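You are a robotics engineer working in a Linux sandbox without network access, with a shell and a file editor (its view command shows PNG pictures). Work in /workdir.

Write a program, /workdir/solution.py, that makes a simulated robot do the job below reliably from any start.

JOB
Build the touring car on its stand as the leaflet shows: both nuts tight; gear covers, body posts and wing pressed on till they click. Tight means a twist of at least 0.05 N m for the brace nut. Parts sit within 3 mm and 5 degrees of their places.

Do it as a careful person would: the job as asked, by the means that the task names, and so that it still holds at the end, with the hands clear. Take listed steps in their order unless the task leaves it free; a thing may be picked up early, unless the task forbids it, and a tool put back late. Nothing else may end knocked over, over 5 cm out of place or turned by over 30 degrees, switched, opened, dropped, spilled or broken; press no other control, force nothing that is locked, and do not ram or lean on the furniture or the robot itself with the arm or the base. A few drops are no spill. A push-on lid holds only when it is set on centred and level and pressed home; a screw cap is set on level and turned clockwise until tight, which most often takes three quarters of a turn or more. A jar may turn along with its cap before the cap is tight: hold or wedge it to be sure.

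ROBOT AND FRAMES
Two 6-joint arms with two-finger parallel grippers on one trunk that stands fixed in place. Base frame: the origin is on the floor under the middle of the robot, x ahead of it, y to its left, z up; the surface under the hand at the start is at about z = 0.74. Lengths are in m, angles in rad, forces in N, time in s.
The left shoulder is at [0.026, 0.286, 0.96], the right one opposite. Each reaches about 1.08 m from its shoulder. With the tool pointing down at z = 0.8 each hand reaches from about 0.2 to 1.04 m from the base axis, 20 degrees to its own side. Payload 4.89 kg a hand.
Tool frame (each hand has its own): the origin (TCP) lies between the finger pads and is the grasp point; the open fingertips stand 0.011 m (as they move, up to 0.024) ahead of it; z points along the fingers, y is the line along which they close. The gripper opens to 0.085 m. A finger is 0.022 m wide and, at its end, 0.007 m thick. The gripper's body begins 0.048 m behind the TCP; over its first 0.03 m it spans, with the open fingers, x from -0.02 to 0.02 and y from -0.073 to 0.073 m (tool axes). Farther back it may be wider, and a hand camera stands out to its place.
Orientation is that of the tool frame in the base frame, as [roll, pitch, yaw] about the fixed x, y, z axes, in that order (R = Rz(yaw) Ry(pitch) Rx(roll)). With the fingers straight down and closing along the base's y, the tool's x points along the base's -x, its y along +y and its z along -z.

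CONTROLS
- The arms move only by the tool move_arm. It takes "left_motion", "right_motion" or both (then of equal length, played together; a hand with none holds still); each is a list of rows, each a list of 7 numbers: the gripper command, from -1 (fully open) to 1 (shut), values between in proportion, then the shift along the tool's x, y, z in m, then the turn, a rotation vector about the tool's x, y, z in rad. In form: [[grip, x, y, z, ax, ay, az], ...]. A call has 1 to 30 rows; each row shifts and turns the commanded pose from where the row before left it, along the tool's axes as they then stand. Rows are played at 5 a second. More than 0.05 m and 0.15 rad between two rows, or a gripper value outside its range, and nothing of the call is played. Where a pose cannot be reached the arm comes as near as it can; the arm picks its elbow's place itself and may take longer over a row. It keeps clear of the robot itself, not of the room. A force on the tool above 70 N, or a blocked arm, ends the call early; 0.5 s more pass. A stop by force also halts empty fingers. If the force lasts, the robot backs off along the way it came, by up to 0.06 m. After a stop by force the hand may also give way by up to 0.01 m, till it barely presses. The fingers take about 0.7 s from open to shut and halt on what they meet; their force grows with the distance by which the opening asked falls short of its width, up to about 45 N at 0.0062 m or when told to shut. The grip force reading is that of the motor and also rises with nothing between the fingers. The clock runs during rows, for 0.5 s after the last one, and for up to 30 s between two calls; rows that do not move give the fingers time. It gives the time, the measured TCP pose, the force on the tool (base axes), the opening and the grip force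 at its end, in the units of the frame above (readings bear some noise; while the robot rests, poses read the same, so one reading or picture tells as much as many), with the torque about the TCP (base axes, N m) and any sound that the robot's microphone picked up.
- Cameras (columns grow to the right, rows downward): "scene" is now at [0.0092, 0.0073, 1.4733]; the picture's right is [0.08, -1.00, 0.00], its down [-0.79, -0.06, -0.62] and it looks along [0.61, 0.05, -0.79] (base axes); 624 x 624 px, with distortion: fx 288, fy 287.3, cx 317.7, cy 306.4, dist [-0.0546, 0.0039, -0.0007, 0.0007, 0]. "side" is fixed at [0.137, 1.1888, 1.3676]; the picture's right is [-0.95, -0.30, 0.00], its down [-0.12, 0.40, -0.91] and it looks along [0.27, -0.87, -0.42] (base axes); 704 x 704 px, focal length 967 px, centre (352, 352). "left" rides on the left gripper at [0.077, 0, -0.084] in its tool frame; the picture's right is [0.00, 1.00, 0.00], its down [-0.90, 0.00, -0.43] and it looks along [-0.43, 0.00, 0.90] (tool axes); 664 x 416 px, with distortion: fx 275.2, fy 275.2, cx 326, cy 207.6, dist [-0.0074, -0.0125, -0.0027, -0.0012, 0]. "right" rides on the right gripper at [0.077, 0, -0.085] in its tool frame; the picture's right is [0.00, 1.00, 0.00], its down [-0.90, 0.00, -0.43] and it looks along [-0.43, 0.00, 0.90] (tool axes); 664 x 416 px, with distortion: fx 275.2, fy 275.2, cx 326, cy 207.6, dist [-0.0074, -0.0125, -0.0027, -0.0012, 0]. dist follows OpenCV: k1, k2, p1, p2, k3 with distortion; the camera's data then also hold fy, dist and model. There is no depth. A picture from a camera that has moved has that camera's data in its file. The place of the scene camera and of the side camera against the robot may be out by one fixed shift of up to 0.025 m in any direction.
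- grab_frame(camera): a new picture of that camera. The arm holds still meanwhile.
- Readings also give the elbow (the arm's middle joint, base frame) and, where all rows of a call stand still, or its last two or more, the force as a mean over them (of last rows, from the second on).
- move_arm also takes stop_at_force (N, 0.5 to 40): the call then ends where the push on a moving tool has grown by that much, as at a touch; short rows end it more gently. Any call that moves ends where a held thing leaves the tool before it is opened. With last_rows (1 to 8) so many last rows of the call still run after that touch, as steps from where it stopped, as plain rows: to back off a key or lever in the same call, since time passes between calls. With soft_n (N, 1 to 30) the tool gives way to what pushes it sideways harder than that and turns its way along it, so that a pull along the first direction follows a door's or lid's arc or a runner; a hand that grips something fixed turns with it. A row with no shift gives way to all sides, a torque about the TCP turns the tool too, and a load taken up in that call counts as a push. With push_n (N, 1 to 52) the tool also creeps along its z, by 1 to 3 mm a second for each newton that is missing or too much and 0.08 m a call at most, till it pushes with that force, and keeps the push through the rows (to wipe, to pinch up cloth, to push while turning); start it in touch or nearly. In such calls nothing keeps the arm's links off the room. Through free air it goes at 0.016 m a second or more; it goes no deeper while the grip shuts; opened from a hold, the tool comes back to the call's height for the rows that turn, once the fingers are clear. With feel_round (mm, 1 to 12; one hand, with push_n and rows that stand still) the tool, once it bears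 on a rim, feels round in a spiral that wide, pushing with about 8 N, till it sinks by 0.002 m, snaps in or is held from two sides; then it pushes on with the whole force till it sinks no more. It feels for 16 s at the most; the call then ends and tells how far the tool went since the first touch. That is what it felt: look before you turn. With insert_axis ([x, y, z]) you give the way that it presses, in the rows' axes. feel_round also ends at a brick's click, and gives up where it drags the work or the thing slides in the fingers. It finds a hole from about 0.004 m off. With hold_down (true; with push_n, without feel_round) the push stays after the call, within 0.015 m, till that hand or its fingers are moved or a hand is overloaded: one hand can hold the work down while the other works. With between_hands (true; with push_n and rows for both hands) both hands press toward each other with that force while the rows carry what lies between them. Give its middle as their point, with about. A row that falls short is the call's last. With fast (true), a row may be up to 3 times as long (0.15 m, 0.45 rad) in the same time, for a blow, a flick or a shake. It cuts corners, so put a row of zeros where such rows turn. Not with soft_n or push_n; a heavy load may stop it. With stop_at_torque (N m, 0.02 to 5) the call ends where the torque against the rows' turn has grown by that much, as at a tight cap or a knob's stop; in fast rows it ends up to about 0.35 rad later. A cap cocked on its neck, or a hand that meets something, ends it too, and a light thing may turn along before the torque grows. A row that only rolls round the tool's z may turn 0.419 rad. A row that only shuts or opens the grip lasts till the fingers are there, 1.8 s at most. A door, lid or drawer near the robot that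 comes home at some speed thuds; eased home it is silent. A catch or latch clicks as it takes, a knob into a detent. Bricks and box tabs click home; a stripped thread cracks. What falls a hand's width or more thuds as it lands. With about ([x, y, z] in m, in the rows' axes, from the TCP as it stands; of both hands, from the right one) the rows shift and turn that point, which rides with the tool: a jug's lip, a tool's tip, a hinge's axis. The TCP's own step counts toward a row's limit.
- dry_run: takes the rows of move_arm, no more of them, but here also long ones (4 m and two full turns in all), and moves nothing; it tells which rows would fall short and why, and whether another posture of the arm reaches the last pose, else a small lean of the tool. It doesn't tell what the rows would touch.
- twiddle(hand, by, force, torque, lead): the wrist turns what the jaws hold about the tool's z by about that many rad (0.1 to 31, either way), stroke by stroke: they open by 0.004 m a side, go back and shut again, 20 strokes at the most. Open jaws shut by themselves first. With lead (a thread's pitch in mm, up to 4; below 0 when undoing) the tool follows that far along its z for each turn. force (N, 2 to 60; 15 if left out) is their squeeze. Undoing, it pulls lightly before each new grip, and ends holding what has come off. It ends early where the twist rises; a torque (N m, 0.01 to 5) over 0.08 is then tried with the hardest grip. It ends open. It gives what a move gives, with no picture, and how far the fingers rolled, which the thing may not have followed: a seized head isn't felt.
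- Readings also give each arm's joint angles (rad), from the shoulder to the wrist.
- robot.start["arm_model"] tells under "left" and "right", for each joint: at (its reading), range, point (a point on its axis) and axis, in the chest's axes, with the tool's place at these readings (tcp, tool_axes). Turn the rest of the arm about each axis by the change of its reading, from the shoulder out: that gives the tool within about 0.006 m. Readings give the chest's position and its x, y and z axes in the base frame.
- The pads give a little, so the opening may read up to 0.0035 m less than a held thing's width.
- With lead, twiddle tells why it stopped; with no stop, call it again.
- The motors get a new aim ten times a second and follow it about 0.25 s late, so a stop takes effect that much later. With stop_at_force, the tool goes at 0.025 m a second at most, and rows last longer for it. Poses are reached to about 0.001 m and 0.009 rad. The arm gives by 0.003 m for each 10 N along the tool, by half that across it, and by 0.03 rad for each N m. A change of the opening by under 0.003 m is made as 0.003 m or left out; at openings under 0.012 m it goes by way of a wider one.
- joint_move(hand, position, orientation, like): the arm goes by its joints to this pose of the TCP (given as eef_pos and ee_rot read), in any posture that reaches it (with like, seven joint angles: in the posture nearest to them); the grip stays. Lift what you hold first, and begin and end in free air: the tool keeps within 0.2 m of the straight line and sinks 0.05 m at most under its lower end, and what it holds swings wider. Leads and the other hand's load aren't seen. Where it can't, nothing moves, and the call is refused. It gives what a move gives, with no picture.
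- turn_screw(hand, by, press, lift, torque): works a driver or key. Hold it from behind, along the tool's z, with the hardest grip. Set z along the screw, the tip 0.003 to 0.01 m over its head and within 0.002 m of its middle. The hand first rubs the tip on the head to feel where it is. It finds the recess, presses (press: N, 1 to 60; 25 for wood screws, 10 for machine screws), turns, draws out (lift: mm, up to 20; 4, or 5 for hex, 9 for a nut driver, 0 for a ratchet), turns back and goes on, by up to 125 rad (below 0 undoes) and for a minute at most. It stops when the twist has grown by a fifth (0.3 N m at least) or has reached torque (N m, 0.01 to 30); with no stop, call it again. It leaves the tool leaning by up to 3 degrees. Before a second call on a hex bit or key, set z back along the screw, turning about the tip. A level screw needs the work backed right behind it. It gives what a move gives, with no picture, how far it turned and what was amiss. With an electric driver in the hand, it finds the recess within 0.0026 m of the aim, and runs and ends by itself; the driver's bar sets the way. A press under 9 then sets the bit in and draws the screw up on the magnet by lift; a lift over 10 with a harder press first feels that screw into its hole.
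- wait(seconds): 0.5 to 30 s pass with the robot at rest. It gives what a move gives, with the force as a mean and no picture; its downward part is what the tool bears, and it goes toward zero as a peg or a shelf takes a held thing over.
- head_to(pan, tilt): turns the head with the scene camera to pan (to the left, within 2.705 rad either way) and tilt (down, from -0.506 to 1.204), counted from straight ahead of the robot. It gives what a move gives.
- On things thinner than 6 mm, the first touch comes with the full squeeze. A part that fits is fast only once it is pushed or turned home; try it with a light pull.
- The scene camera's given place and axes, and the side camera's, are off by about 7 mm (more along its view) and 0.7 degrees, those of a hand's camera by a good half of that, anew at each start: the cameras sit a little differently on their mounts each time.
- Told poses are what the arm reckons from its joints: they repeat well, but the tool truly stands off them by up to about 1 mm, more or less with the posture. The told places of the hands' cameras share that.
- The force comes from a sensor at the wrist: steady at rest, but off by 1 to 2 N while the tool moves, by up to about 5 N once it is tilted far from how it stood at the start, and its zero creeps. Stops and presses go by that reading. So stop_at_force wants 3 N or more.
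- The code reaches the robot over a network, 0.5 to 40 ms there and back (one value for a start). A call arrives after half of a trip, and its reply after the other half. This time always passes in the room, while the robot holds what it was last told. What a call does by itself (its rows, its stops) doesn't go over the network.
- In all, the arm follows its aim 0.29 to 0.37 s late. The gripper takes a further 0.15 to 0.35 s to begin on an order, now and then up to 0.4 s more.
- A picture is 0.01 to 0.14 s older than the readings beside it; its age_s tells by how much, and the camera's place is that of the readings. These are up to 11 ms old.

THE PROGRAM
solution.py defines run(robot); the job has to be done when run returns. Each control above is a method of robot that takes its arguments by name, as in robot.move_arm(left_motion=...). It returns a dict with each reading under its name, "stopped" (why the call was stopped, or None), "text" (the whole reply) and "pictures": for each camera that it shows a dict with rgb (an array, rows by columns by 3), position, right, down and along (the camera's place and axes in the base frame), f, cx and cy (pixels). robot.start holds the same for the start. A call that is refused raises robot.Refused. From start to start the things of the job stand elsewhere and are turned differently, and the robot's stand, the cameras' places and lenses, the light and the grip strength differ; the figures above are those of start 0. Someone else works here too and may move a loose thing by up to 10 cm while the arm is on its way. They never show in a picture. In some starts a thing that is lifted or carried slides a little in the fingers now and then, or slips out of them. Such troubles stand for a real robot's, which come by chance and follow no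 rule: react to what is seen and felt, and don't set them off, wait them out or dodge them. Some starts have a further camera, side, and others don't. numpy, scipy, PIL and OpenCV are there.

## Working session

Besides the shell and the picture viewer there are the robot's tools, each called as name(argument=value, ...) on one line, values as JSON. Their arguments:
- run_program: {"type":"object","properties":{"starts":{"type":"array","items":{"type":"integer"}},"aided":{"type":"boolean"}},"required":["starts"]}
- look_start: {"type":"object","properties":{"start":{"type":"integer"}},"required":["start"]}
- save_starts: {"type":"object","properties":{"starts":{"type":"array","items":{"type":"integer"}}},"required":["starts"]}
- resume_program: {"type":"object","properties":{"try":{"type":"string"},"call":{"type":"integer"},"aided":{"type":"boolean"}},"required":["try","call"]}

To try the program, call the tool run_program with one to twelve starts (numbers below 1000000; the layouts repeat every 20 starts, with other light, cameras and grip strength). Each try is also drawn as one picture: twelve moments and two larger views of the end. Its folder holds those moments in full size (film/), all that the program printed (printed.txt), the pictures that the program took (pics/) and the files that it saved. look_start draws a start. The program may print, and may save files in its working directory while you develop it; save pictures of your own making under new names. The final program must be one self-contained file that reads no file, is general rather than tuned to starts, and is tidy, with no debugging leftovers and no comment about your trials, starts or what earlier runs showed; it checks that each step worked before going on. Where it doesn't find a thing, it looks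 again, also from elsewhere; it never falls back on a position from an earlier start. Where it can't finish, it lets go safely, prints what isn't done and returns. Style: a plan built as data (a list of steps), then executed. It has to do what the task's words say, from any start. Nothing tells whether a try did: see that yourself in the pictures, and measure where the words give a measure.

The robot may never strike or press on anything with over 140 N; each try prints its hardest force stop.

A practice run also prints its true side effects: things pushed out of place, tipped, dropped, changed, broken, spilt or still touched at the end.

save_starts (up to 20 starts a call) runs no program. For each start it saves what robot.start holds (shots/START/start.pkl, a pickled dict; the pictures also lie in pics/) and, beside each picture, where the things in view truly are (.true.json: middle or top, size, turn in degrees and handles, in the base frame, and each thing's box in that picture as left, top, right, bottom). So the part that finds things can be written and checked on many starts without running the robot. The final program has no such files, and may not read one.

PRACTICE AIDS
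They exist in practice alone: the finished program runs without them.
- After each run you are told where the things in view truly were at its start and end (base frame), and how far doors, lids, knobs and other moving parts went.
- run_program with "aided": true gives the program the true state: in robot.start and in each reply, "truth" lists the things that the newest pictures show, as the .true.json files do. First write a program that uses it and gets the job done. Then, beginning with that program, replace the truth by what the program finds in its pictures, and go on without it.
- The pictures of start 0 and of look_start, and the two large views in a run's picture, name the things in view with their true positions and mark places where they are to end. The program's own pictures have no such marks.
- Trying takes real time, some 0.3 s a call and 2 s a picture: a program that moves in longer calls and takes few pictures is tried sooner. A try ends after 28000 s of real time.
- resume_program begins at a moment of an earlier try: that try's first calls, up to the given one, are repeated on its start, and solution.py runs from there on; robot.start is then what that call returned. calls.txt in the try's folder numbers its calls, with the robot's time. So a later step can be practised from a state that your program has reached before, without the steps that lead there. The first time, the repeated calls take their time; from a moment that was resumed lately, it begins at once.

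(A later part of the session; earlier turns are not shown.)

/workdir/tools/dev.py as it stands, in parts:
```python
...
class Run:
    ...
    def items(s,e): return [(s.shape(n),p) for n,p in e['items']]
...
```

```bash
cd /workdir && for s in 218 202; do echo == $s; awk '/ wing \(152/{f=1} f' runs/019_start$s/notes.txt | grep -v -E "wing \(152|  car |load|before grasp" | cut -c1-150; done
```

```text
== 218
 745  1799   located wing 0.80 ([231.4 -127.6 17.9] 4 90) (0.52 0.02)
 745  1799   move right seat c3.1 w30+12/8 tip[6.0 22.0 22.0] lean 4/0 pull 0
 754  1819     gripped 30.0 of 30 off [-0.7 -0.4 -0.6] [0.1 0.3 -0.2] [0.1 -0.4 0.7]
 762  1830     down 11.5 off [-0.2 -0.2 0.0] [-0.9 -0.2] [0.4 0.0 0.7]
 763  1835     feel 3 5 [0.9 1.0 -9.4] [-0.3 0.3 3.5] ( [0.0007, 0.0003, -0.0081]  it sank and bears again, or is held from two side)
 763  1835     felt 2.48 off [-0.3 0.9 0.6] [-2.2 -0.1]
 767  1838     down 11.4 off [-0.2 -0.1 -0.1] [-1.2 -0.3] [0.4 0.6 0.8]
 768  1842     feel 4 5 [0.2 0.2 -7.9] [-0.1 0.8 3.1] ( [0.0, 0.0004, -0.0073]  it sank and bears again, or is held from two side)
 768  1842     felt 3.63 off [-0.3 0.4 0.6] [-1.6 -0.4]
 772  1846     down 12.6 off [-0.5 0.1 0.3] [-0.6 -0.2] [0.9 0.5 0.8]
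 773  1850     feel 5 5 [0.8 0.1 -8.7] [-0.1 0.6 3.2] ( [0.0005, -0.0003, -0.0081]  it sank and bears again, or is held from two side)
 773  1850     felt 4.28 off [-0.9 0.9 0.4] [-1.1 -0.1]
 774  1851 !! Trying again: the wing does not go into its seat.
 784  1870     laid ([-0.2 -206.3 19.2] 0 0)
 794  1891   located wing 0.70 ([19.8 -204.7 11.7] 60 6) (21.1 1.04)
 802  1904   located wing 0.70 ([19.1 -204.6 11.5] 62 8) (0.67 0.04)
 802  1904   move left aside c7.4 w19+12/10 tip[-7.7 0.0 2.6] lean 17/45 pull 0
 811  1922     gripped 18.8 of 18.6 off [0.2 -0.2 -0.1] [-0.2 -0.0 -0.0] [0.7 -0.5 2.2]
 822  1942     laid ([1.5 -206.5 24.9] 0 0)
 831  1958   located wing 0.71 ([13.4 -206.0 11.9] 62 5) (13.6 1.07)
 831  1958   move left aside c7.4 w19+12/10 tip[-7.7 0.0 2.6] lean 17/45 pull 0
 840  1976     gripped 18.8 of 18.6 off [0.4 1.1 1.1] [0.1 -0.1 0.2] [1.5 -0.5 1.7]
 851  1996     laid ([-0.0 -206.0 24.1] 0 0)
 860  2013   located wing 0.71 ([15.4 -206.3 11.8] 61 5) (16.8 1.06)
 868  2026   located wing 0.71 ([15.1 -206.2 11.5] 62 6) (0.47 0.02)
 868  2026   move left aside c7.4 w19+12/10 tip[-7.7 0.0 2.6] lean 17/45 pull 0
 877  2043     gripped 18.8 of 18.6 off [0.3 0.3 0.6] [0.2 -0.2 0.2] [1.1 -0.6 1.9]
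 888  2063     laid ([0.1 -205.9 25.0] 0 0)
 897  2080   located wing 0.72 ([14.0 -206.1 11.8] 61 5) (15.5 1.07)
 905  2093   located wing 0.71 ([13.9 -205.7 11.2] 62 6) (0.68 0.02)
 905  2093   move left aside c7.4 w19+12/10 tip[-7.7 0.0 2.6] lean 18/45 pull 0
 912  2107     left (stopped in row 6 (left hand): the force on the tool changed by as much as was asked; the commanded pose now lies on the row's lin
 912  2107 !! Trying again: the fingers met something at the wing.
 921  2122   located wing 0.71 ([14.2 -205.9 10.9] 62 6) (0.45 0.00)
 921  2122   move left aside c7.4 w19+12/10 tip[-7.7 0.0 2.6] lean 18/45 pull 0
 930  2142     gripped 18.8 of 18.6 off [0.6 0.3 -0.1] [0.0 -0.1 0.1] [1.8 -0.4 1.8]
 941  2162     laid ([-0.1 -206.2 25.1] 0 0)
 950  2178   located wing 0.54 ([23.1 -208.0 17.9] 140 180) (23.3 2.45)
 958  2195   located wing 0.67 ([13.4 -206.1 8.5] 64 5) (13.6 2.71)
 958  2195   move left aside c7.4 w19+12/10 tip[-7.7 0.0 2.6] lean 20/45 pull 0
 967  2217     gripped 18.8 of 18.6 off [0.4 0.3 0.3] [-0.1 0.0 0.1] [1.5 -0.1 1.6]
 978  2237     laid ([-0.0 -205.8 25.0] 0 0)
 987  2254   located wing 0.53 ([19.0 -207.6 7.3] 0 177) (22.1 3.09)
 995  2272   located wing 0.69 ([12.0 -205.5 10.3] 62 4) (7.89 3.14)
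 995  2272   move left aside c7.4 w19+12/10 tip[-7.7 0.0 2.6] lean 17/45 pull 0
1004  2296     gripped 18.8 of 18.6 off [1.1 0.0 0.2] [0.3 0.1 0.6] [1.2 -1.3 1.3]
1015  2315     laid ([-0.0 -206.3 25.5] 0 0)
1024  2331   located wing 0.55 ([13.8 -207.7 6.2] 37 -2) (18.4 0.64)
1032  2350   located wing 0.71 ([13.9 -206.5 11.1] 62 4) (5.05 0.45)
1032  2350   move left aside c7.4 w19+12/10 tip[-7.7 0.0 2.6] lean 18/45 pull 0
1041  2371     gripped 18.8 of 18.6 off [0.1 -0.5 -0.1] [0.1 0.2 -0.1] [1.1 -0.8 1.1]
1052  2391     laid ([-0.5 -205.4 25.1] 0 0)
1061  2408   located wing 0.51 ([16.8 -207.5 7.0] 26 -4) (20.8 0.46)
1069  2426   located wing 0.69 ([14.1 -205.3 10.3] 62 4) (4.75 0.62)
1069  2426   move left aside c7.4 w19+12/10 tip[-7.7 0.0 2.6] lean 17/45 pull 0
1078  2447     gripped 18.8 of 18.6 off [-0.3 0.2 0.1] [0.1 0.2 0.3] [1.9 -0.2 1.2]
1089  2466     laid ([0.4 -205.6 24.9] 0 0)
1098  2483   located wing 0.54 ([21.1 -209.3 18.0] 140 176) (21.0 2.45)
1106  2498   located wing 0.71 ([11.9 -206.8 10.3] 61 -1) (12.2 2.78)
1106  2498   move left aside c7.4 w19+12/10 tip[-7.7 0.0 2.6] lean 16/45 pull 0
1115  2517     gripped 18.8 of 18.6 off [0.2 0.1 -0.3] [-0.2 0.3 -0.1] [1.7 -1.0 1.0]
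1126  2537     laid ([-0.1 -206.3 25.2] 0 0)
1135  2554   located wing 0.50 ([14.1 -207.1 6.5] 29 -1) (18.6 0.50)
1143  2572   located wing 0.70 ([11.6 -206.0 11.4] 62 6) (5.68 0.62)
1143  2572   move left aside c7.4 w19+12/10 tip[-7.7 0.0 2.6] lean 17/45 pull 0
1150  2591     left (stopped in row 6 (left hand): the force on the tool changed by as much as was asked; the commanded pose now lies on the row's lin
1150  2591 !! Trying again: the fingers met something at the wing.
1150  2591 !! Stopped: it has failed too often. Not done: wing, bumper.
1150  2591 cpu 194.6 real 4261.7
1161  2619 cpu 195.0 real 4294.1
== 202
 928  2128   located wing 0.72 ([403.9 -160.8 9.4] 2 164) (0.78 0.00)
 928  2128   move right seat c3.1 w30+12/8 tip[6.0 -22.0 22.0] lean 2/0 pull 0
 936  2149     gripped 30.0 of 30 off [0.2 -0.2 0.0] [-0.2 0.0 0.2] [-0.7 0.5 0.1]
 940  2157     right (heard: thud stopped in row 23 (right hand): the held thing left the tool; the commanded pose is now the measured one) [-1.0 0.3 
 940  2157 !! Trying again: the wing slipped out of the fingers.
 950  2180   found wing 0.62 ([261.2 -95.6 17.1] 90 56) 0
 957  2192   located wing 0.67 ([261.1 -95.5 17.4] 92 79) (0.36 0.03)
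 957  2192   move right aside c7.4 w19+12/10 tip[-7.7 0.0 2.6] lean 47/45 pull 0
 965  2209     gripped 18.8 of 18.6 off [-0.0 0.2 0.3] [-0.1 -0.2 -0.1] [-0.8 0.2 0.1]
 975  2228     laid ([0.0 -206.5 23.0] 0 -1)
 985  2250   located wing 0.71 ([16.1 -207.4 9.9] 62 2) (18.2 1.08)
 993  2268   located wing 0.68 ([16.0 -207.2 10.2] 62 2) (0.37 0.00)
 993  2268   move left aside c7.4 w19+12/10 tip[-7.7 0.0 2.6] lean 17/45 pull 0
1002  2285     gripped 18.8 of 18.6 off [0.0 -0.0 0.3] [-0.2 0.1 -0.1] [-0.2 0.8 -0.9]
1012  2304     laid ([1.1 -205.5 23.0] 0 -1)
1021  2321   located wing 0.69 ([15.2 -206.1 10.5] 61 5) (16.1 1.07)
1029  2334   located wing 0.68 ([14.8 -205.5 10.5] 62 6) (0.67 0.01)
1029  2334   move left aside c7.4 w19+12/10 tip[-7.7 0.0 2.6] lean 17/45 pull 0
1036  2349     left (stopped in row 7 (left hand): the force on the tool changed by as much as was asked; the commanded pose now lies on the row's lin
1036  2349 !! Trying again: the fingers met something at the wing.
1045  2364   located wing 0.71 ([15.1 -206.2 10.2] 62 6) (0.80 0.01)
1045  2364   move left aside c7.4 w19+12/10 tip[-7.7 0.0 2.6] lean 18/45 pull 0
1052  2382     left (stopped in row 6 (left hand): the force on the tool changed by as much as was asked; the commanded pose now lies on the row's lin
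1052  2382 !! Trying again: the fingers met something at the wing.
1061  2398   located wing 0.71 ([14.8 -205.9 9.7] 61 4) (0.63 0.03)
1061  2398   move left aside c7.4 w19+12/10 tip[-7.7 0.0 2.6] lean 16/45 pull 0
1070  2417     gripped 18.8 of 18.6 off [-0.5 0.6 -0.3] [0.2 0.0 0.0] [0.2 -0.1 -1.1]
1081  2437     laid ([0.9 -205.6 24.9] 0 -1)
1090  2453   located wing 0.69 ([13.0 -206.8 10.5] 62 5) (14.5 1.08)
1090  2453   move left aside c7.4 w19+12/10 tip[-7.7 0.0 2.6] lean 17/45 pull 0
1097  2469     left (stopped in row 6 (left hand): the force on the tool changed by as much as was asked; the commanded pose now lies on the row's lin
1097  2469 !! Trying again: the fingers met something at the wing.
1106  2483   located wing 0.71 ([12.8 -206.7 10.1] 62 5) (0.46 0.00)
1106  2483   move left aside c7.4 w19+12/10 tip[-7.7 0.0 2.6] lean 17/45 pull 0
1115  2504     gripped 18.8 of 18.6 off [-0.4 0.1 0.4] [-0.0 0.0 -0.0] [-0.2 0.7 -1.3]
1125  2522     laid ([0.1 -206.3 23.4] 0 -1)
1134  2539   located wing 0.50 ([20.6 -208.5 16.4] 156 175) (20.8 2.74)
1142  2556   located wing 0.70 ([12.3 -207.1 9.4] 61 0) (10.9 2.49)
1142  2556   move left aside c7.4 w19+12/10 tip[-7.7 0.0 2.6] lean 16/45 pull 0
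1150  2574     gripped 18.8 of 18.6 off [-0.0 0.3 0.1] [0.2 -0.2 0.1] [-0.3 0.1 -1.4]
1160  2592     laid ([-0.3 -206.1 22.8] 0 -1)
1169  2609   located wing 0.52 ([14.7 -208.3 7.2] 28 0) (18.8 0.49)
1177  2626   located wing 0.68 ([11.6 -206.7 10.6] 62 6) (4.89 0.59)
1177  2626   move left aside c7.4 w19+12/10 tip[-7.7 0.0 2.6] lean 18/45 pull 0
1184  2643     left (stopped in row 6 (left hand): the force on the tool changed by as much as was asked; the commanded pose now lies on the row's lin
1184  2643 !! Trying again: the fingers met something at the wing.
1193  2659   located wing 0.72 ([11.5 -207.1 9.4] 61 4) (1.29 0.03)
1193  2659   move left aside c7.4 w19+12/10 tip[-7.7 0.0 2.6] lean 16/45 pull 0
1202  2678     gripped 18.8 of 18.6 off [-0.2 0.2 -0.4] [0.1 -0.1 0.2] [-0.5 -0.2 -1.1]
1212  2697     laid ([-0.3 -205.4 23.8] 0 0)
1221  2713   located wing 0.69 ([10.2 -206.6 10.2] 62 4) (13.4 1.08)
1221  2713   move left aside c7.4 w19+12/10 tip[-7.7 0.0 2.6] lean 17/45 pull 0
1228  2729     left (stopped in row 6 (left hand): the force on the tool changed by as much as was asked; the commanded pose now lies on the row's lin
1228  2729 !! Trying again: the fingers met something at the wing.
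1228  2729 !! Stopped: it has failed too often. Not done: wing, bumper.
1228  2729 cpu 219.7 real 4559.7
1238  2752 cpu 220.0 real 4589.4
```

```bash
cd /workdir && for s in 205 208 210 211 212 213 217; do echo == $s; awk '/ wing \(152/{f=1} / bumper \(-151/{f=0} f' runs/019_start$s/notes.txt | grep -E "move|down|felt|seated|snap|touch" | cut -c1-130; done;  echo == 214; awk '/ wing \(152/{f=1} f' runs/019_start214/notes.txt | grep -v -E "wing \(152|  car |load|before grasp" | cut -c1-170 | head -16
```

```text
== 205
 701  1745   move right seat c3.1 w30+12/8 tip[6.0 22.0 22.0] lean 0/0 pull 0
 718  1777     down 8.62 off [-0.2 -0.2 0.2] [-1.3 0.1] [0.0 -0.2 0.7]
 719  1781     felt 0.24 off [-0.7 0.3 0.8] [-1.6 -0.3]
 728  1797     seated (([-1.3 -0.4 0.1] 2.21 0.54 0.88) ([-1.3 -0.4 0.1] 2.21 0.54 0.88) ([-1.1 -0.4 0.5] 0.89 0.57 0.89))
 734  1814     touch left [0.9 0.7 0.7] [-0.3 0.3 1.5]
 735  1816     touch right [0.6 0.1 2.6] [0.7 -0.4 -0.2]
 739  1821     press (([683.4 -12.9 837.0] [-1.1 1.7 17.4]) ([684.0 -259.0 853.4] [-0.7 -0.2 15.9])) (heard: snap)
== 208
 717  1768   move right seat c3.1 w30+12/8 tip[6.0 22.0 22.0] lean 3/0 pull 0
 734  1799     down 10.5 off [0.0 -0.3 0.2] [-0.0 0.5] [-0.2 0.7 0.9]
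 735  1805     felt 0.11 off [-1.6 1.1 0.7] [-3.5 0.2]
 744  1819     seated (([-1.4 -0.1 0.4] 2.80 0.62 0.90) ([-1.4 -0.1 0.4] 2.80 0.62 0.90) ([-0.8 0.3 2.2] 2.56 0.52 0.89))
 750  1835     touch left [-0.4 -0.3 3.4] [-1.0 -1.0 0.4]
 751  1836     touch right [0.1 -0.0 2.8] [-0.1 0.4 1.4]
 756  1843     press (([732.8 137.1 837.2] [-2.1 -1.7 21.6]) ([731.5 -107.6 852.1] [-1.4 -0.0 20.6])) (heard: snap)
== 210
 780  1948   move right seat c3.1 w30+12/8 tip[6.0 22.0 22.0] lean 0/0 pull 0
 796  1980     down 9.37 off [-0.0 -0.2 -0.1] [-0.0 0.4] [-0.5 0.1 1.2]
 797  1984     felt -0.04 off [-0.1 0.1 -0.1] [-1.1 0.5]
 806  1998     seated (([-1.3 0.2 0.0] 2.71 0.56 0.88) ([-1.3 0.2 0.0] 2.71 0.56 0.88) ([-0.4 0.4 1.7] 2.43 0.42 0.87))
 812  2015     touch left [-0.7 0.2 1.3] [-0.4 0.1 1.4]
 813  2016     touch right [0.0 0.1 2.1] [0.0 -1.3 2.3]
 817  2022     press (([782.6 36.2 837.6] [-0.9 -1.1 15.5]) ([782.8 -208.9 853.5] [-1.1 -0.2 16.7])) (heard: snap)
== 211
 734  1754   move right seat c3.1 w30+12/8 tip[6.0 -22.0 22.0] lean 3/0 pull 0
 751  1786     down 10.4 off [0.1 0.2 -0.1] [-1.0 0.3] [-2.3 2.1 1.0]
 752  1791     felt 1.68 off [0.4 0.7 -0.8] [-2.2 0.6]
 761  1806     seated (([-1.3 -0.0 0.7] 1.83 0.59 0.88) ([-1.3 -0.0 0.7] 1.82 0.59 0.88) ([-1.3 -0.0 0.7] 1.83 0.59 0.88))
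 767  1822     touch left [-0.7 -1.2 0.9] [0.2 -0.3 1.0]
 768  1824     touch right [0.5 -0.2 2.9] [-2.2 1.5 1.8]
 773  1830     press (([781.6 134.1 837.2] [-0.8 0.9 21.5]) ([783.1 -110.6 853.5] [-5.5 0.2 20.5])) (heard: snap)
== 212
 760  1843   move right seat c3.1 w30+12/8 tip[6.0 22.0 22.0] lean 0/0 pull 0
 777  1875     down 8.45 off [-0.1 -0.2 0.2] [-0.7 0.1] [0.0 0.3 -0.5]
 778  1878     felt -0.03 off [-0.1 0.4 0.1] [-1.1 0.5]
 787  1892     seated (([-1.2 -0.2 0.1] 2.43 0.61 0.82) ([-1.2 -0.2 0.1] 2.43 0.61 0.82) ([-0.9 -0.3 0.7] 0.72 0.60 0.82))
 793  1908     touch left [0.1 -0.8 1.9] [0.1 0.6 1.0]
 794  1909     touch right [-0.1 -0.1 2.5] [-0.3 0.7 0.1]
 798  1914     press (([633.0 85.2 838.1] [-1.6 2.7 19.1]) ([633.9 -159.7 853.6] [-0.2 -0.2 16.9])) (heard: snap)
== 213
 806  1936   move right seat c3.1 w30+12/8 tip[6.0 22.0 22.0] lean 0/0 pull 0
 822  1966     down 8.37 off [-0.0 0.2 -0.0] [-0.4 -0.1] [0.5 2.0 0.9]
 823  1969     felt -0.31 off [-0.0 0.8 0.0] [-0.8 0.5]
 832  1983     seated (([-1.2 0.1 -0.3] 2.41 0.52 0.87) ([-1.2 0.1 -0.3] 2.45 0.52 0.87) ([-1.2 1.9 -0.3] 2.59 0.45 0.86))
 838  1999     touch left [-0.5 -0.9 0.1] [0.7 1.0 1.5]
 839  2001     touch right [-0.5 0.1 2.1] [-0.3 0.7 1.2]
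 843  2006     press (([732.6 136.7 836.3] [-0.8 2.2 18.8]) ([733.5 -107.2 853.4] [-2.3 1.1 16.4])) (heard: snap)
== 217
 728  1808   move right seat c3.1 w30+12/8 tip[6.0 22.0 22.0] lean 3/0 pull 0
 745  1839     down 11.4 off [-0.2 -0.1 -0.1] [-0.0 0.4] [1.0 0.1 0.5]
 746  1845     felt 1.41 off [-1.4 0.5 0.5] [-2.8 0.3]
 755  1859     seated (([-1.4 0.1 0.4] 2.97 0.56 0.86) ([-1.4 0.1 0.4] 2.96 0.56 0.86) ([-0.7 0.1 1.3] 2.05 0.49 0.86))
 761  1875     touch left [-1.6 -1.2 2.6] [-0.4 -0.6 1.2]
 762  1877     touch right [0.2 0.3 3.0] [1.0 0.8 0.2]
 766  1882     press (([731.7 135.0 837.3] [-1.9 0.4 16.9]) ([734.4 -109.1 852.4] [-0.2 0.4 15.4])) (heard: snap)
== 214
1095  2532   located wing 0.75 ([422.0 -102.7 10.4] 3 -93) (1.05 0.06)
1095  2532   move right seat c3.1 w30+12/8 tip[6.0 22.0 22.0] lean 3/0 pull 0
1104  2551     gripped 29.9 of 30 off [-0.5 0.1 -0.3] [-0.1 0.2 -0.2] [-1.1 -0.9 1.0]
1112  2563     down 11.7 off [-0.0 -0.2 0.1] [0.6 0.7] [-0.9 -1.2 1.0]
1113  2571     feel 3 5 [-2.9 -2.4 -18.0] [-0.9 -2.4 4.6] ( [-0.0024, -0.0013, -0.0102]  it sank and bears again, or is held from two side)
1113  2571     felt -5.83 off [1.3 1.2 -2.3] [5.1 -3.6]
1122  2585     seated (([-0.3 -0.1 1.3] 0.93 0.18 0.04) ([3.6 1.2 5.6] 0.99 0.18 0.05) ([3.3 5.1 5.3] 0.27 0.18 0.05))
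1122  2585 !! Trying again: the wing is not in its seat.
1131  2606   found wing 0.68 ([202.1 43.3 16.3] 90 -141) 0
1138  2621   located wing 0.71 ([201.9 42.9 17.4] 92 -152) (1.18 0.03)
1138  2621   move right aside c7.4 w19+12/10 tip[-7.7 0.0 2.6] lean 47/45 pull 0
1147  2637     gripped 18.7 of 18.6 off [-0.3 -0.5 0.3] [0.1 0.1 0.2] [0.7 -1.2 2.3]
1159  2661     laid ([-14.0 -220.1 24.7] 0 -1)
1168  2676   located wing 0.65 ([0.3 -222.1 11.0] 56 12) (16.2 0.98)
1176  2691   located wing 0.68 ([-0.9 -222.4 10.6] 61 12) (1.27 0.09)
1176  2691   move right aside c7.4 w19+12/10 tip[-7.7 0.0 2.6] lean 16/45 pull 0
```

```bash
cd /workdir && cat > tmp/st2.py <<'E'
import sys,glob,re,collections,numpy as np
np.set_printoptions(precision=1,suppress=True,linewidth=200)
num=lambda s:[float(x) for x in re.findall(r'-?\d+\.?\d*',s)]
S=collections.defaultdict(lambda:collections.defaultdict(list))
for f in sorted(glob.glob(f'runs/{sys.argv[1]}*/notes.txt')):
    key=None; k=f.split('start')[1].split('/')[0]
    for l in open(f):
        t=l[11:].rstrip()
        if re.match(r'^[a-z]+ \(',t): key=t; first=True
        elif t.strip().startswith('down'):
            v=num(t)
            if first: S[key]['down'].append([v[0],v[4],v[5]])
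            first=False; S[key]['seq'].append(f'{k}:{v[0]:.1f}' )
        elif t.strip().startswith('felt'):
            v=num(t); S[key]['felt'].append([v[0],v[4],v[5]]); S[key]['seq'][-1]+=f'>{v[0]:.1f}({v[4]:.1f},{v[5]:.1f})'
        elif t.strip().startswith('seated'):
            v=np.array(num(t)).reshape(-1,6); b=v[np.argmax(v[:,5]+2*v[:,4]+0.15*(np.arange(len(v))==0))]; S[key]['seated'].append(b)
for key,d in S.items():
    if len(sys.argv)>2 and not any(w in key for w in sys.argv[2:]): continue
    D=np.array(d['down']); s=np.array(d['seated']).reshape(-1,6)
    print(key,f"n={len(D)} direct {np.mean(D[:,0]<0.8):.0%} h={np.median(D[D[:,0]<0.8,0]) if (D[:,0]<0.8).any() else 0:.1f}", 'seated med',np.median(s[:,:4],0) if len(s) else '', 'max',np.abs(s[:,:4]).max(0) if len(s) else '', 'minscore',(s[:,5]+2*s[:,4]).min().round(2) if len(s) else '')
    print('     ',' '.join(x for x in d['seq'] if '>' in x))
E
python tmp/st2.py 019
```

```text
battery (14 -35 22) n=13 direct 62% h=-0.3 seated med [ 0.1 -0.2 -0.6  0.8] max [0.5 0.8 0.8 4.5] minscore 1.8
      202:7.9>3.9(-1.3,1.5) 202:8.8>3.6(-0.6,0.3) 202:8.6>3.8(-2.8,-1.5) 202:4.4>1.4(3.4,-1.0) 211:2.5>-1.4(-0.1,-0.7) 213:4.0>-0.3(-2.0,1.0) 218:4.8>1.1(-1.9,-1.8)
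brace (14 -35 41) n=11 direct 91% h=0.3 seated med [-0.1 -0.3  0.   1.2] max [0.4 0.6 0.4 1.6] minscore 1.75
      214:1.5>1.3(0.6,-1.3)
nut (-32 -35 45) n=11 direct 64% h=-1.1 seated med  max  minscore 
      210:1.6>-1.9(0.6,0.6) 211:2.3>-1.5(-1.2,0.8) 217:1.4>-1.2(0.6,0.0) 218:1.9>-1.6(-0.5,-0.8)
nut (60 -35 45) n=11 direct 82% h=-0.3 seated med  max  minscore 
      210:1.4>-0.9(1.2,-0.4) 212:1.8>-1.4(2.3,1.0)
control (-16.5 33 22) n=12 direct 42% h=-0.3 seated med [-0.2 -0.3 -0.4  1. ] max [0.9 0.5 0.6 1.7] minscore 1.68
      202:4.1>-0.6(-1.3,0.4) 208:3.2>-0.5(-2.2,-1.7) 212:3.8>-0.8(-1.0,0.1) 214:4.3>0.3(-0.1,-1.5) 215:4.1>0.0(-2.7,-1.2) 217:3.2>-1.5(-3.7,-1.1) 218:3.5>-0.9(-3.8,-0.2)
servo (-55.3 33 22) n=13 direct 46% h=0.3 seated med [-0.4 -0.2 -0.1  3.1] max [0.9 0.6 0.4 3.8] minscore 1.58
      202:6.6>2.2(-2.4,-0.2) 208:3.1>-1.3(-2.9,0.5) 210:6.9>3.1(-2.6,-0.4) 210:7.5>2.8(-2.3,0.7) 210:6.6>2.4(0.1,1.9) 213:5.0>-1.0(-1.6,-0.5) 214:5.6>3.9(-2.1,-0.8) 214:8.2>4.0(-1.6,-1.0) 214:4.5>3.7(-1.6,-0.5) 215:7.4>2.9(-1.1,-0.5) 215:2.6>2.6(-2.4,-1.1) 215:8.0>2.0(-0.7,-0.6) 218:3.1>-1.3(1.6,1.3)
receiver (-56 -35 22) n=11 direct 73% h=-0.9 seated med [ 0.1 -0.1 -1.   1.4] max [1.  0.6 1.  3.3] minscore 1.82
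      202:3.6>-1.0(0.4,-0.7) 212:3.7>-0.8(0.8,0.4) 214:4.6>-0.4(-2.2,1.7)
motor (30 27.1 41.6) n=12 direct 67% h=-0.8 seated med [ 0.3 -0.3 -0.6  2.1] max [0.9 0.6 1.  2.8] minscore 1.56
      210:6.8>3.0(3.1,-2.9) 210:7.2>3.4(-4.3,-1.2) 210:10.5>3.5(-0.9,2.6) 211:0.9>-1.0(1.9,2.4) 215:1.2>-0.4(3.1,-1.0) 218:1.8>-0.6(-0.4,-0.4)
axle (-100 0 41.6) n=12 direct 92% h=-0.6 seated med [ 0.4 -0.1 -0.3  0.3] max [0.4 1.  0.6 0.4] minscore 1.12
      215:11.4>-3.2(0.1,-0.3)
axle (100 0 41.6) n=11 direct 82% h=-0.4 seated med [ 0.4  0.4 -0.3  0.3] max [0.5 0.6 0.7 0.8] minscore 1.14
      212:2.8>-0.8(-1.0,1.0) 214:4.8>-0.8(0.9,0.9)
shaft (0 0 41.5) n=12 direct 25% h=0.6 seated med [0.7 0.2 0.3 0.1] max [1.  0.5 0.7 0.4] minscore 1.65
      202:2.8>0.5(1.9,-0.0) 205:1.1>0.9(-1.3,0.8) 210:5.8>-0.6(2.6,0.2) 211:1.2>0.9(1.4,-0.8) 212:1.4>0.8(1.0,-0.8) 213:1.0>0.8(0.9,-0.6) 214:1.3>0.9(-0.8,-0.3) 215:6.4>0.6(0.6,-1.1) 217:0.8>-0.7(0.9,0.1)
cover (-100 0 46.8) n=13 direct 62% h=-0.9 seated med [ 0.1 -0.2 -0.8  0.7] max [0.7 0.4 0.9 1.1] minscore 1.94
      205:2.0>0.2(-0.2,-0.7) 205:3.3>0.2(0.2,-0.8) 214:7.0>6.8(3.4,-4.4) 214:6.5>6.2(4.4,-6.4) 214:6.1>5.8(6.8,-8.9) 214:7.4>7.2(-0.1,-3.4) 214:7.5>7.3(9.5,-9.1) 214:7.6>7.1(3.3,-13.9) 214:4.7>1.2(0.5,-2.1) 214:5.4>1.7(-0.2,-1.2) 214:5.9>1.7(0.3,-0.8) 215:2.7>0.3(-3.0,-1.3) 215:3.0>-0.2(-0.3,-0.4)
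cover (100 0 46.8) n=11 direct 36% h=-1.2 seated med [ 0.1 -0.1 -1.   0.5] max [0.4 0.5 1.2 0.9] minscore 2.02
      202:1.0>-1.5(0.4,-1.5) 205:0.9>-1.6(3.6,-0.8) 208:3.5>1.3(1.3,-2.2) 208:4.2>0.2(1.3,-0.9) 208:2.5>0.6(-0.5,1.7) 210:3.5>1.4(-0.2,0.4) 210:0.8>0.3(0.1,-0.0) 210:5.1>0.5(-0.1,0.1) 213:1.1>-1.7(1.6,-0.9) 215:1.5>-1.6(1.5,-2.7) 218:1.5>-0.9(0.9,0.3)
deck (0 0 61.5) n=13 direct 0% h=0.0 seated med [0.2 0.1 1.2 1.2] max [0.7 0.8 1.5 3.4] minscore 1.63
      202:15.0>3.4(-0.6,0.6) 202:13.0>3.3(-1.1,-0.0) 202:14.7>3.6(-0.8,0.4) 202:1.9>1.8(0.4,0.2) 205:1.8>1.6(-1.3,-0.2) 208:13.0>1.6(-0.8,0.4) 210:1.9>1.8(-0.6,-0.2) 211:1.9>1.7(-0.6,-0.9) 212:11.8>2.0(0.6,-0.1) 213:1.6>1.5(-1.0,-0.2) 214:14.3>3.3(-1.1,-0.2) 214:6.3>3.1(0.6,-0.4) 214:3.0>3.1(-0.3,0.0) 214:12.0>4.4(1.2,-0.3) 214:14.6>3.9(0.6,-0.6) 214:13.3>2.9(2.0,1.3) 215:3.5>3.1(0.1,-0.4) 215:3.6>3.6(-1.4,0.4) 215:3.3>3.4(-1.7,0.3) 217:12.0>0.9(0.6,-0.4) 218:1.9>1.5(-1.5,0.8)
post (-131 0 64.5) n=10 direct 20% h=-0.0 seated med [ 0.3 -0.3  0.6  0.7] max [0.8 0.7 0.8 1. ] minscore 1.65
      205:7.4>0.6(0.3,0.1) 208:6.1>-1.3(-1.1,-0.1) 210:2.5>0.1(0.7,-1.4) 212:7.3>-0.0(-0.1,0.4) 213:8.0>1.3(0.1,-2.3) 217:6.1>-1.0(-2.5,-2.5) 218:7.3>0.4(-0.2,-0.5)
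post (131 0 64.5) n=10 direct 40% h=0.3 seated med [-0.2 -0.2  0.8  0.2] max [0.7 0.7 1.1 1.1] minscore 1.51
      202:6.5>-0.8(0.7,0.2) 205:6.3>0.1(1.4,2.3) 208:6.0>-1.5(1.5,0.3) 212:6.5>-0.8(0.9,-0.4) 217:6.2>-0.5(0.4,-0.2) 218:6.2>-0.7(0.5,-0.1)
wing (152 0 51) n=9 direct 0% h=0.0 seated med [-1.3 -0.1  0.2  2.4] max [1.4 0.4 1.3 3. ] minscore 0.4
      205:8.6>0.2(-1.6,-0.3) 208:10.5>0.1(-3.5,0.2) 210:9.4>-0.0(-1.1,0.5) 211:10.4>1.7(-2.2,0.6) 212:8.4>-0.0(-1.1,0.5) 213:8.4>-0.3(-0.8,0.5) 214:11.7>-5.8(5.1,-3.6) 217:11.4>1.4(-2.8,0.3) 218:11.5>2.5(-2.2,-0.1) 218:11.4>3.6(-1.6,-0.4) 218:12.6>4.3(-1.1,-0.1)
bumper (-151.5 0 22) n=11 direct 0% h=0.0 seated med [-0.1 -0.1  0.2  0.8] max [0.7 0.3 0.9 1.6] minscore 1.8
      205:17.2>10.6(-1.4,0.5) 205:16.5>4.8(-2.5,1.6) 205:8.5>-0.9(-2.1,-1.8) 208:17.7>0.1(-0.5,0.1) 210:17.6>0.7(-0.6,1.1) 211:18.7>5.5(-0.3,2.6) 211:19.8>9.3(-0.8,3.1) 211:19.9>10.1(-0.0,4.2) 211:17.6>-0.6(-0.7,0.7) 212:18.1>5.5(-0.9,-0.1) 212:10.0>-0.2(-0.7,-1.3) 213:17.6>0.8(-0.9,-0.3) 217:18.5>4.9(-1.2,-0.5) 217:14.7>6.1(-2.3,0.3) 217:10.0>3.0(-0.1,-3.5) 217:16.9>6.9(-1.2,-1.0) 217:18.7>5.3(-3.2,0.4) 217:18.3>3.6(-3.7,0.3) 217:19.4>7.6(-0.8,-0.2) 217:19.4>9.0(-1.1,-0.3) 217:13.0>8.5(-1.1,-2.2) 217:20.8>5.6(-2.1,-3.4) 217:19.6>2.1(-2.7,1.1)
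```

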